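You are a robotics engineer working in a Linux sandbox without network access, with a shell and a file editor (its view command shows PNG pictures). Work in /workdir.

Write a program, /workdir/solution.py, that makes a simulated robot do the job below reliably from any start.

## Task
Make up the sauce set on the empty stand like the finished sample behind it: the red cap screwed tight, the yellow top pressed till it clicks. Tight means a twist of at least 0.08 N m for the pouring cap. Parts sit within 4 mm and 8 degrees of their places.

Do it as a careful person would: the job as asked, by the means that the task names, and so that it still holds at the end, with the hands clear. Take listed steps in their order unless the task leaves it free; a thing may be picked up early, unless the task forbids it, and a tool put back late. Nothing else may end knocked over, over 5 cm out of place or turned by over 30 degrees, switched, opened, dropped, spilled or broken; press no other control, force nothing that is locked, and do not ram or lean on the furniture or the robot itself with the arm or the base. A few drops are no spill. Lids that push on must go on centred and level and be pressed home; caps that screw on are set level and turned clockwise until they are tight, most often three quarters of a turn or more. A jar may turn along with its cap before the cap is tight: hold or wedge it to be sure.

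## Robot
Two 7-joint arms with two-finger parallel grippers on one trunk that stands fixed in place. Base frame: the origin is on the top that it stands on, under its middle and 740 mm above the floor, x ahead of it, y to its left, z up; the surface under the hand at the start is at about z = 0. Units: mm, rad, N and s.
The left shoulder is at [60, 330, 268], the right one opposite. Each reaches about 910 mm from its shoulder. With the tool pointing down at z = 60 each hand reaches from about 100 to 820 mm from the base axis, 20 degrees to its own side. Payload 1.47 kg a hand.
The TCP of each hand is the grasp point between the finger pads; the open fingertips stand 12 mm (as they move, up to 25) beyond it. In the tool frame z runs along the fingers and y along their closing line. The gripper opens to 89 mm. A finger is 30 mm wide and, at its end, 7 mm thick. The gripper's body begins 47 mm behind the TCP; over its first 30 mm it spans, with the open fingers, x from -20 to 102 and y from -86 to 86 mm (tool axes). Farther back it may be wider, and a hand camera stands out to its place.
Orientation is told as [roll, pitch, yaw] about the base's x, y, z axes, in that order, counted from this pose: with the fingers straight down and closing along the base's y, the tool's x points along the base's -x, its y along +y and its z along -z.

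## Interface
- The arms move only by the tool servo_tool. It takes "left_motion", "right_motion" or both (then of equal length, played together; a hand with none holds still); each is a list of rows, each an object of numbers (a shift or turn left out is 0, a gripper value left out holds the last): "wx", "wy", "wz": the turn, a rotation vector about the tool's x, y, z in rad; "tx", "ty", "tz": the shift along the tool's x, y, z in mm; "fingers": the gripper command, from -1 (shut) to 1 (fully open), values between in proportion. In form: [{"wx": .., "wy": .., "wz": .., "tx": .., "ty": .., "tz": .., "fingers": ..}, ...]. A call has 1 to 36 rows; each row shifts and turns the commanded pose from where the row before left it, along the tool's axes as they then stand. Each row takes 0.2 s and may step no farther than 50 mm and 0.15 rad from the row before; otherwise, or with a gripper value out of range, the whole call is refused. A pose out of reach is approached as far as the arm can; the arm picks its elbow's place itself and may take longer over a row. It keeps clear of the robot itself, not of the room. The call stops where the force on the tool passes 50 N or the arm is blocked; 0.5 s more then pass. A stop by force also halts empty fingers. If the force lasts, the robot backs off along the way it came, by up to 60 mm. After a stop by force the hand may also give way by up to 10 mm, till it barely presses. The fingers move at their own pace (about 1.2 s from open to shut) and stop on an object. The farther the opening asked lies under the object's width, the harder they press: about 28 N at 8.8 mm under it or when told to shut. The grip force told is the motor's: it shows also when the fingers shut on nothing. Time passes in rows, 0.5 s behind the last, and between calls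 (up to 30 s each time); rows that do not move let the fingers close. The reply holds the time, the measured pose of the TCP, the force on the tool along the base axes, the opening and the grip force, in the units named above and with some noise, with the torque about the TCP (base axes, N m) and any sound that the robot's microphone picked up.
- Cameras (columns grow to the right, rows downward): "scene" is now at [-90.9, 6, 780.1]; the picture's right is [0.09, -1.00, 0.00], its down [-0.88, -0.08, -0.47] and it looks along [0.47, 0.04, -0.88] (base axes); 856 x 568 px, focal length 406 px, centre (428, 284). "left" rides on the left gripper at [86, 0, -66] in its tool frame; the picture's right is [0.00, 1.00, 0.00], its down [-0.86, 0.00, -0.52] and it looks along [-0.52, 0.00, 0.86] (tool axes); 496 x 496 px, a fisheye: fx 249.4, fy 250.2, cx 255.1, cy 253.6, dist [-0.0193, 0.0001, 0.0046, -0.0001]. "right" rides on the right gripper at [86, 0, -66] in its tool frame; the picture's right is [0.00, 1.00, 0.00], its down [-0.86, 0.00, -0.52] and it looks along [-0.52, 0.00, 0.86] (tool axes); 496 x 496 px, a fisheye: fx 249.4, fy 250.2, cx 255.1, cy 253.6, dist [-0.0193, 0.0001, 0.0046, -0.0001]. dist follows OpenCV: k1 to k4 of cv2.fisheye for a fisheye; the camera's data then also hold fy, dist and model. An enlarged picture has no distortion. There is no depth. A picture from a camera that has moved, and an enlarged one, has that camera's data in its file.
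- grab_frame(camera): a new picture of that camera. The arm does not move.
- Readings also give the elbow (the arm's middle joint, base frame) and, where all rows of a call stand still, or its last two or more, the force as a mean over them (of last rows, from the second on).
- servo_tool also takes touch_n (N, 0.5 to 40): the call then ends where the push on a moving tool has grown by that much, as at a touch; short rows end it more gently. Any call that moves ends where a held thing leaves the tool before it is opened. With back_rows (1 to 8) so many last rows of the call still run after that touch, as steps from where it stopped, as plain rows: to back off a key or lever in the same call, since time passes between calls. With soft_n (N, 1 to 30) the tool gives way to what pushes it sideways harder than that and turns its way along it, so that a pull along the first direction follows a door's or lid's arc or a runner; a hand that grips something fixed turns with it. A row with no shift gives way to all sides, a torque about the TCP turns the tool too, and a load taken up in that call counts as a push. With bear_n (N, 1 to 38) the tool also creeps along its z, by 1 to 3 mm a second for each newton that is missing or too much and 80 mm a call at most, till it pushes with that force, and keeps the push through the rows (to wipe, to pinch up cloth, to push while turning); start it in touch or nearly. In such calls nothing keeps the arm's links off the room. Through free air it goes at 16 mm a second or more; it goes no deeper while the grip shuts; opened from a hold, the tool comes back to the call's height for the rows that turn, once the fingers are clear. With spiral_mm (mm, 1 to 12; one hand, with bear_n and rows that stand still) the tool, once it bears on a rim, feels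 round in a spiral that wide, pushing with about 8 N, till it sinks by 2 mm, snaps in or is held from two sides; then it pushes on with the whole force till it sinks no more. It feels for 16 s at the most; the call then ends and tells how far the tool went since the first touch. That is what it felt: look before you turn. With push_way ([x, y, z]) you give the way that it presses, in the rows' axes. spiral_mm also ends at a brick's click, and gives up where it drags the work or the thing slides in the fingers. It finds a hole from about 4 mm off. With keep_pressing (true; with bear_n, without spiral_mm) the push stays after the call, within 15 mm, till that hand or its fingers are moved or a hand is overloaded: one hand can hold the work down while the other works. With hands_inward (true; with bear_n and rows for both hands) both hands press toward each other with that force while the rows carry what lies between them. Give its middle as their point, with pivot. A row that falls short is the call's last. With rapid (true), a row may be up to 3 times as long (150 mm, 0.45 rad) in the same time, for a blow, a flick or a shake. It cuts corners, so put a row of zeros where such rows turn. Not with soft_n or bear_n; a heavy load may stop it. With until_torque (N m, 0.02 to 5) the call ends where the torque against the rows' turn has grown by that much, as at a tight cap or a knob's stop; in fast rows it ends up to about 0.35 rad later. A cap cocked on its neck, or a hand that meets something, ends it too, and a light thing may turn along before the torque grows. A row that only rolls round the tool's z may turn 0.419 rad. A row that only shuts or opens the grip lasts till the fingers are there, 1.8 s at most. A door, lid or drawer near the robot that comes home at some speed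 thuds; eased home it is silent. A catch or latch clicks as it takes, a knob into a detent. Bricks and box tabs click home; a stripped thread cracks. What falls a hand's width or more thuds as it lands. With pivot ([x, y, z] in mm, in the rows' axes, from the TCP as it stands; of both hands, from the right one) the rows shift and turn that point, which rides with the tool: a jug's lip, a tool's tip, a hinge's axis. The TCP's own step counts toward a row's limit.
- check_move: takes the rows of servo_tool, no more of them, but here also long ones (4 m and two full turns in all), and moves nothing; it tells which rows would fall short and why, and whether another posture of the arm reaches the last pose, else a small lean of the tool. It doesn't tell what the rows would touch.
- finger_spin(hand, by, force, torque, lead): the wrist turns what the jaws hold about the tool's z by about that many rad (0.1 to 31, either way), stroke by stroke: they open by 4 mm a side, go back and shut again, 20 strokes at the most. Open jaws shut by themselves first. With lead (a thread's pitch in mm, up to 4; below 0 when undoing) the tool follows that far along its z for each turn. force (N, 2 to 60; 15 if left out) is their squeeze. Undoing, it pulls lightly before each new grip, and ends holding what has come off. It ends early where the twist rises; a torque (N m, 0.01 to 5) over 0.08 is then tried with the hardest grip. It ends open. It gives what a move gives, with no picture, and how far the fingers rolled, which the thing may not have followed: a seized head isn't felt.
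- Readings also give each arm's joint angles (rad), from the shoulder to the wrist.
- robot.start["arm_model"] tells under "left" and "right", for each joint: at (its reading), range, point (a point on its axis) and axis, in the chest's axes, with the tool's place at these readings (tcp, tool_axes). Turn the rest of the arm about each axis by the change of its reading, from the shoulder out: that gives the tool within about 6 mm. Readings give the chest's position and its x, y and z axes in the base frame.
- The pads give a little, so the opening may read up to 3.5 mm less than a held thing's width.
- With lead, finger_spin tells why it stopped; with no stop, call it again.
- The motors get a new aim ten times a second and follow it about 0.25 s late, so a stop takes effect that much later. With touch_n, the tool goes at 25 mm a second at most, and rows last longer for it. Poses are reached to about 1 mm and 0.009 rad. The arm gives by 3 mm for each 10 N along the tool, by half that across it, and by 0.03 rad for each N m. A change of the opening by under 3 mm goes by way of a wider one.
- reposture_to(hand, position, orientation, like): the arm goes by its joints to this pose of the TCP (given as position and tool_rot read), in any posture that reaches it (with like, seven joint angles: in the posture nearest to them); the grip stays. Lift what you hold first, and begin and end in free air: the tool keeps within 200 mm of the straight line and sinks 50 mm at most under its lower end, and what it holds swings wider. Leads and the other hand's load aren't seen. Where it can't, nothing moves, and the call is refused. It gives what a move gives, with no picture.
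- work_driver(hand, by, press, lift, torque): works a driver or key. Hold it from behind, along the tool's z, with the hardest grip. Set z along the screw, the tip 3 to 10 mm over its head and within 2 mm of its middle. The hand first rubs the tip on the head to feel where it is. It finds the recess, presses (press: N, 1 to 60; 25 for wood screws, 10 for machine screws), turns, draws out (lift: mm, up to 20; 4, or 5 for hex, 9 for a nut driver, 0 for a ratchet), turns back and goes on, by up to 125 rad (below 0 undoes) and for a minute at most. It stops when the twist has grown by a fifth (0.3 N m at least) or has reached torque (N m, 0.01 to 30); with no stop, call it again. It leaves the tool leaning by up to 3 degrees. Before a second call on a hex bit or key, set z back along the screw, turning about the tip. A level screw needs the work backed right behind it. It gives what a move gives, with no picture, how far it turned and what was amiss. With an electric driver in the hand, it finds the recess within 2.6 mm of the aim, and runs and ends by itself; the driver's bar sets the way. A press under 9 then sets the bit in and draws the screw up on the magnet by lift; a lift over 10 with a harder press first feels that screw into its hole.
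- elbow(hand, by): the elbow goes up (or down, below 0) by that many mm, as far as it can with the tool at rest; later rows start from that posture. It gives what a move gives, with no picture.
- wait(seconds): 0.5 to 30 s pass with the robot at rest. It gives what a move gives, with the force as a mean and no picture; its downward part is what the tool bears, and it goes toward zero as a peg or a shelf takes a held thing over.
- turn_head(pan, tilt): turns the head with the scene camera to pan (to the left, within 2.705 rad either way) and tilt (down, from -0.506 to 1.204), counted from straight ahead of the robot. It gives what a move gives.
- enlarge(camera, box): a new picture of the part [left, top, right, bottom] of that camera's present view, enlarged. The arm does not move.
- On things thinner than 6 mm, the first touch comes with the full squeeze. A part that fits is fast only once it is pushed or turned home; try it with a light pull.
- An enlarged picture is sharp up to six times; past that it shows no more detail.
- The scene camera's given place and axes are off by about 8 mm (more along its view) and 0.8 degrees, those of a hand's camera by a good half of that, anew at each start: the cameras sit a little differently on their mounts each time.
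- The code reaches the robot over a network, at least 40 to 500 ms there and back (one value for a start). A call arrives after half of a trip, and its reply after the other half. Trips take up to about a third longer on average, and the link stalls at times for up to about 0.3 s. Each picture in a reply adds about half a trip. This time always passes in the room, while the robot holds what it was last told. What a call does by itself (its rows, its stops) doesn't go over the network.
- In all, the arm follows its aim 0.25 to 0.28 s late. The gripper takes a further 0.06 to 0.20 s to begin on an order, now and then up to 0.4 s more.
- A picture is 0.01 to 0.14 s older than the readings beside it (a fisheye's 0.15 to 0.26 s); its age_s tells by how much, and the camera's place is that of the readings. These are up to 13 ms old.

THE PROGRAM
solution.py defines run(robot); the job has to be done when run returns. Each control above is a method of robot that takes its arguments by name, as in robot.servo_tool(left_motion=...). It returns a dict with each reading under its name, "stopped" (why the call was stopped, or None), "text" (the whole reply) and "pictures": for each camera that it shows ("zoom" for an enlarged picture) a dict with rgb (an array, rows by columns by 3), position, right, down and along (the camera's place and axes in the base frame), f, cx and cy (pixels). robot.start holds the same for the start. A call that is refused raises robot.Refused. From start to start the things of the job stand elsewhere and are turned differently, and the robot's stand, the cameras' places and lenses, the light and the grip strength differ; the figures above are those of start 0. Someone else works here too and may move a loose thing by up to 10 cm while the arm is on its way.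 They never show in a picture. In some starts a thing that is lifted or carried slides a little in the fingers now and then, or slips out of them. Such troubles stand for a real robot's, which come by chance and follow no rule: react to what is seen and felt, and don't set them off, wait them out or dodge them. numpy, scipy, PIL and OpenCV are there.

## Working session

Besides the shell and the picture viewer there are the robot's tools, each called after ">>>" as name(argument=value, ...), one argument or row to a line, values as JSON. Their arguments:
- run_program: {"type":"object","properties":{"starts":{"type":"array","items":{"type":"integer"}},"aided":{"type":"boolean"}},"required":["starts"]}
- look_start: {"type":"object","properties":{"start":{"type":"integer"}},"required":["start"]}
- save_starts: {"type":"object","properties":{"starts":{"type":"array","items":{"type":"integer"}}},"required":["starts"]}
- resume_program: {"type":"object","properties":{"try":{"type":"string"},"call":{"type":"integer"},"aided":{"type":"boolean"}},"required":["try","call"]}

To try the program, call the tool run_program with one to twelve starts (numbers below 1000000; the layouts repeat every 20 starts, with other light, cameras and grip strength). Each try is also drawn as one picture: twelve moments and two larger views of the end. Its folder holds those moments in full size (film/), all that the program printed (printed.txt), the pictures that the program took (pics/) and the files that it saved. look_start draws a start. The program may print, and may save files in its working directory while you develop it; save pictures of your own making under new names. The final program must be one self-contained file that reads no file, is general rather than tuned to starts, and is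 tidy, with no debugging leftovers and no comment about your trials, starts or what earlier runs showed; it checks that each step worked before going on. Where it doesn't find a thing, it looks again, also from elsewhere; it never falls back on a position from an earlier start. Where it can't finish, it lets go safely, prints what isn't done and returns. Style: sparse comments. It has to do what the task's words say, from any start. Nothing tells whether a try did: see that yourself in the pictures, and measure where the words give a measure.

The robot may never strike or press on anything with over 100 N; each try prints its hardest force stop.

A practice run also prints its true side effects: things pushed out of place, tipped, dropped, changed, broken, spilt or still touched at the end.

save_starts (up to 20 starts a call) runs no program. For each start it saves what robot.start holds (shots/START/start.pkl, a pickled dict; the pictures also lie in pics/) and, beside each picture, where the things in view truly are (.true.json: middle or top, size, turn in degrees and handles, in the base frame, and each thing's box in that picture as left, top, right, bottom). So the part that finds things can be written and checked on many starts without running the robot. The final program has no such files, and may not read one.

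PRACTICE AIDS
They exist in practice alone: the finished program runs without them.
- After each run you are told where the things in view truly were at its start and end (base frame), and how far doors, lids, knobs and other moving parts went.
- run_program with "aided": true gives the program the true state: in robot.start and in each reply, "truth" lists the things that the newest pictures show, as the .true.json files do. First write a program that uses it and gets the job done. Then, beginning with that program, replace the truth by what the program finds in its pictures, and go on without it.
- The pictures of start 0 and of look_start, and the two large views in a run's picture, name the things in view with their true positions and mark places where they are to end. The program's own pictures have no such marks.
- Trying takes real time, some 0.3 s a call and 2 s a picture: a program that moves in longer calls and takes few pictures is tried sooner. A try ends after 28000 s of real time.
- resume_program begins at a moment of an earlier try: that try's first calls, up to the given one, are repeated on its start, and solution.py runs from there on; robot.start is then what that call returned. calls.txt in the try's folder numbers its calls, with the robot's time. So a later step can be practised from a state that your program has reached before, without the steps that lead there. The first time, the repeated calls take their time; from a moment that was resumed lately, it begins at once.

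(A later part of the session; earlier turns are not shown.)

View /workdir/dev/ends_045.png

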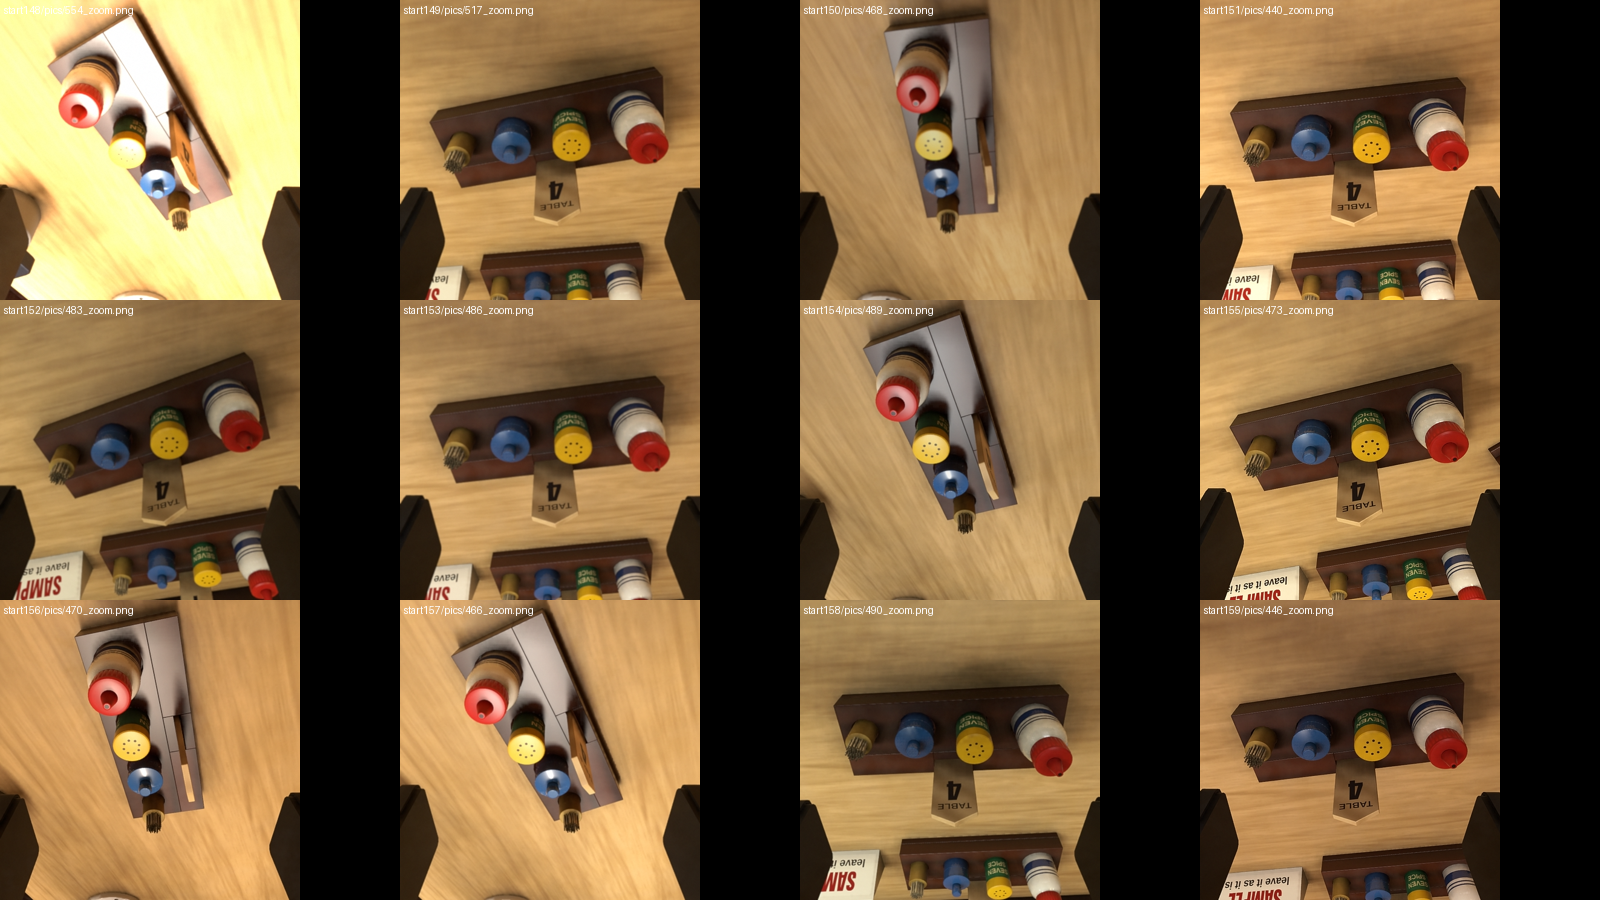

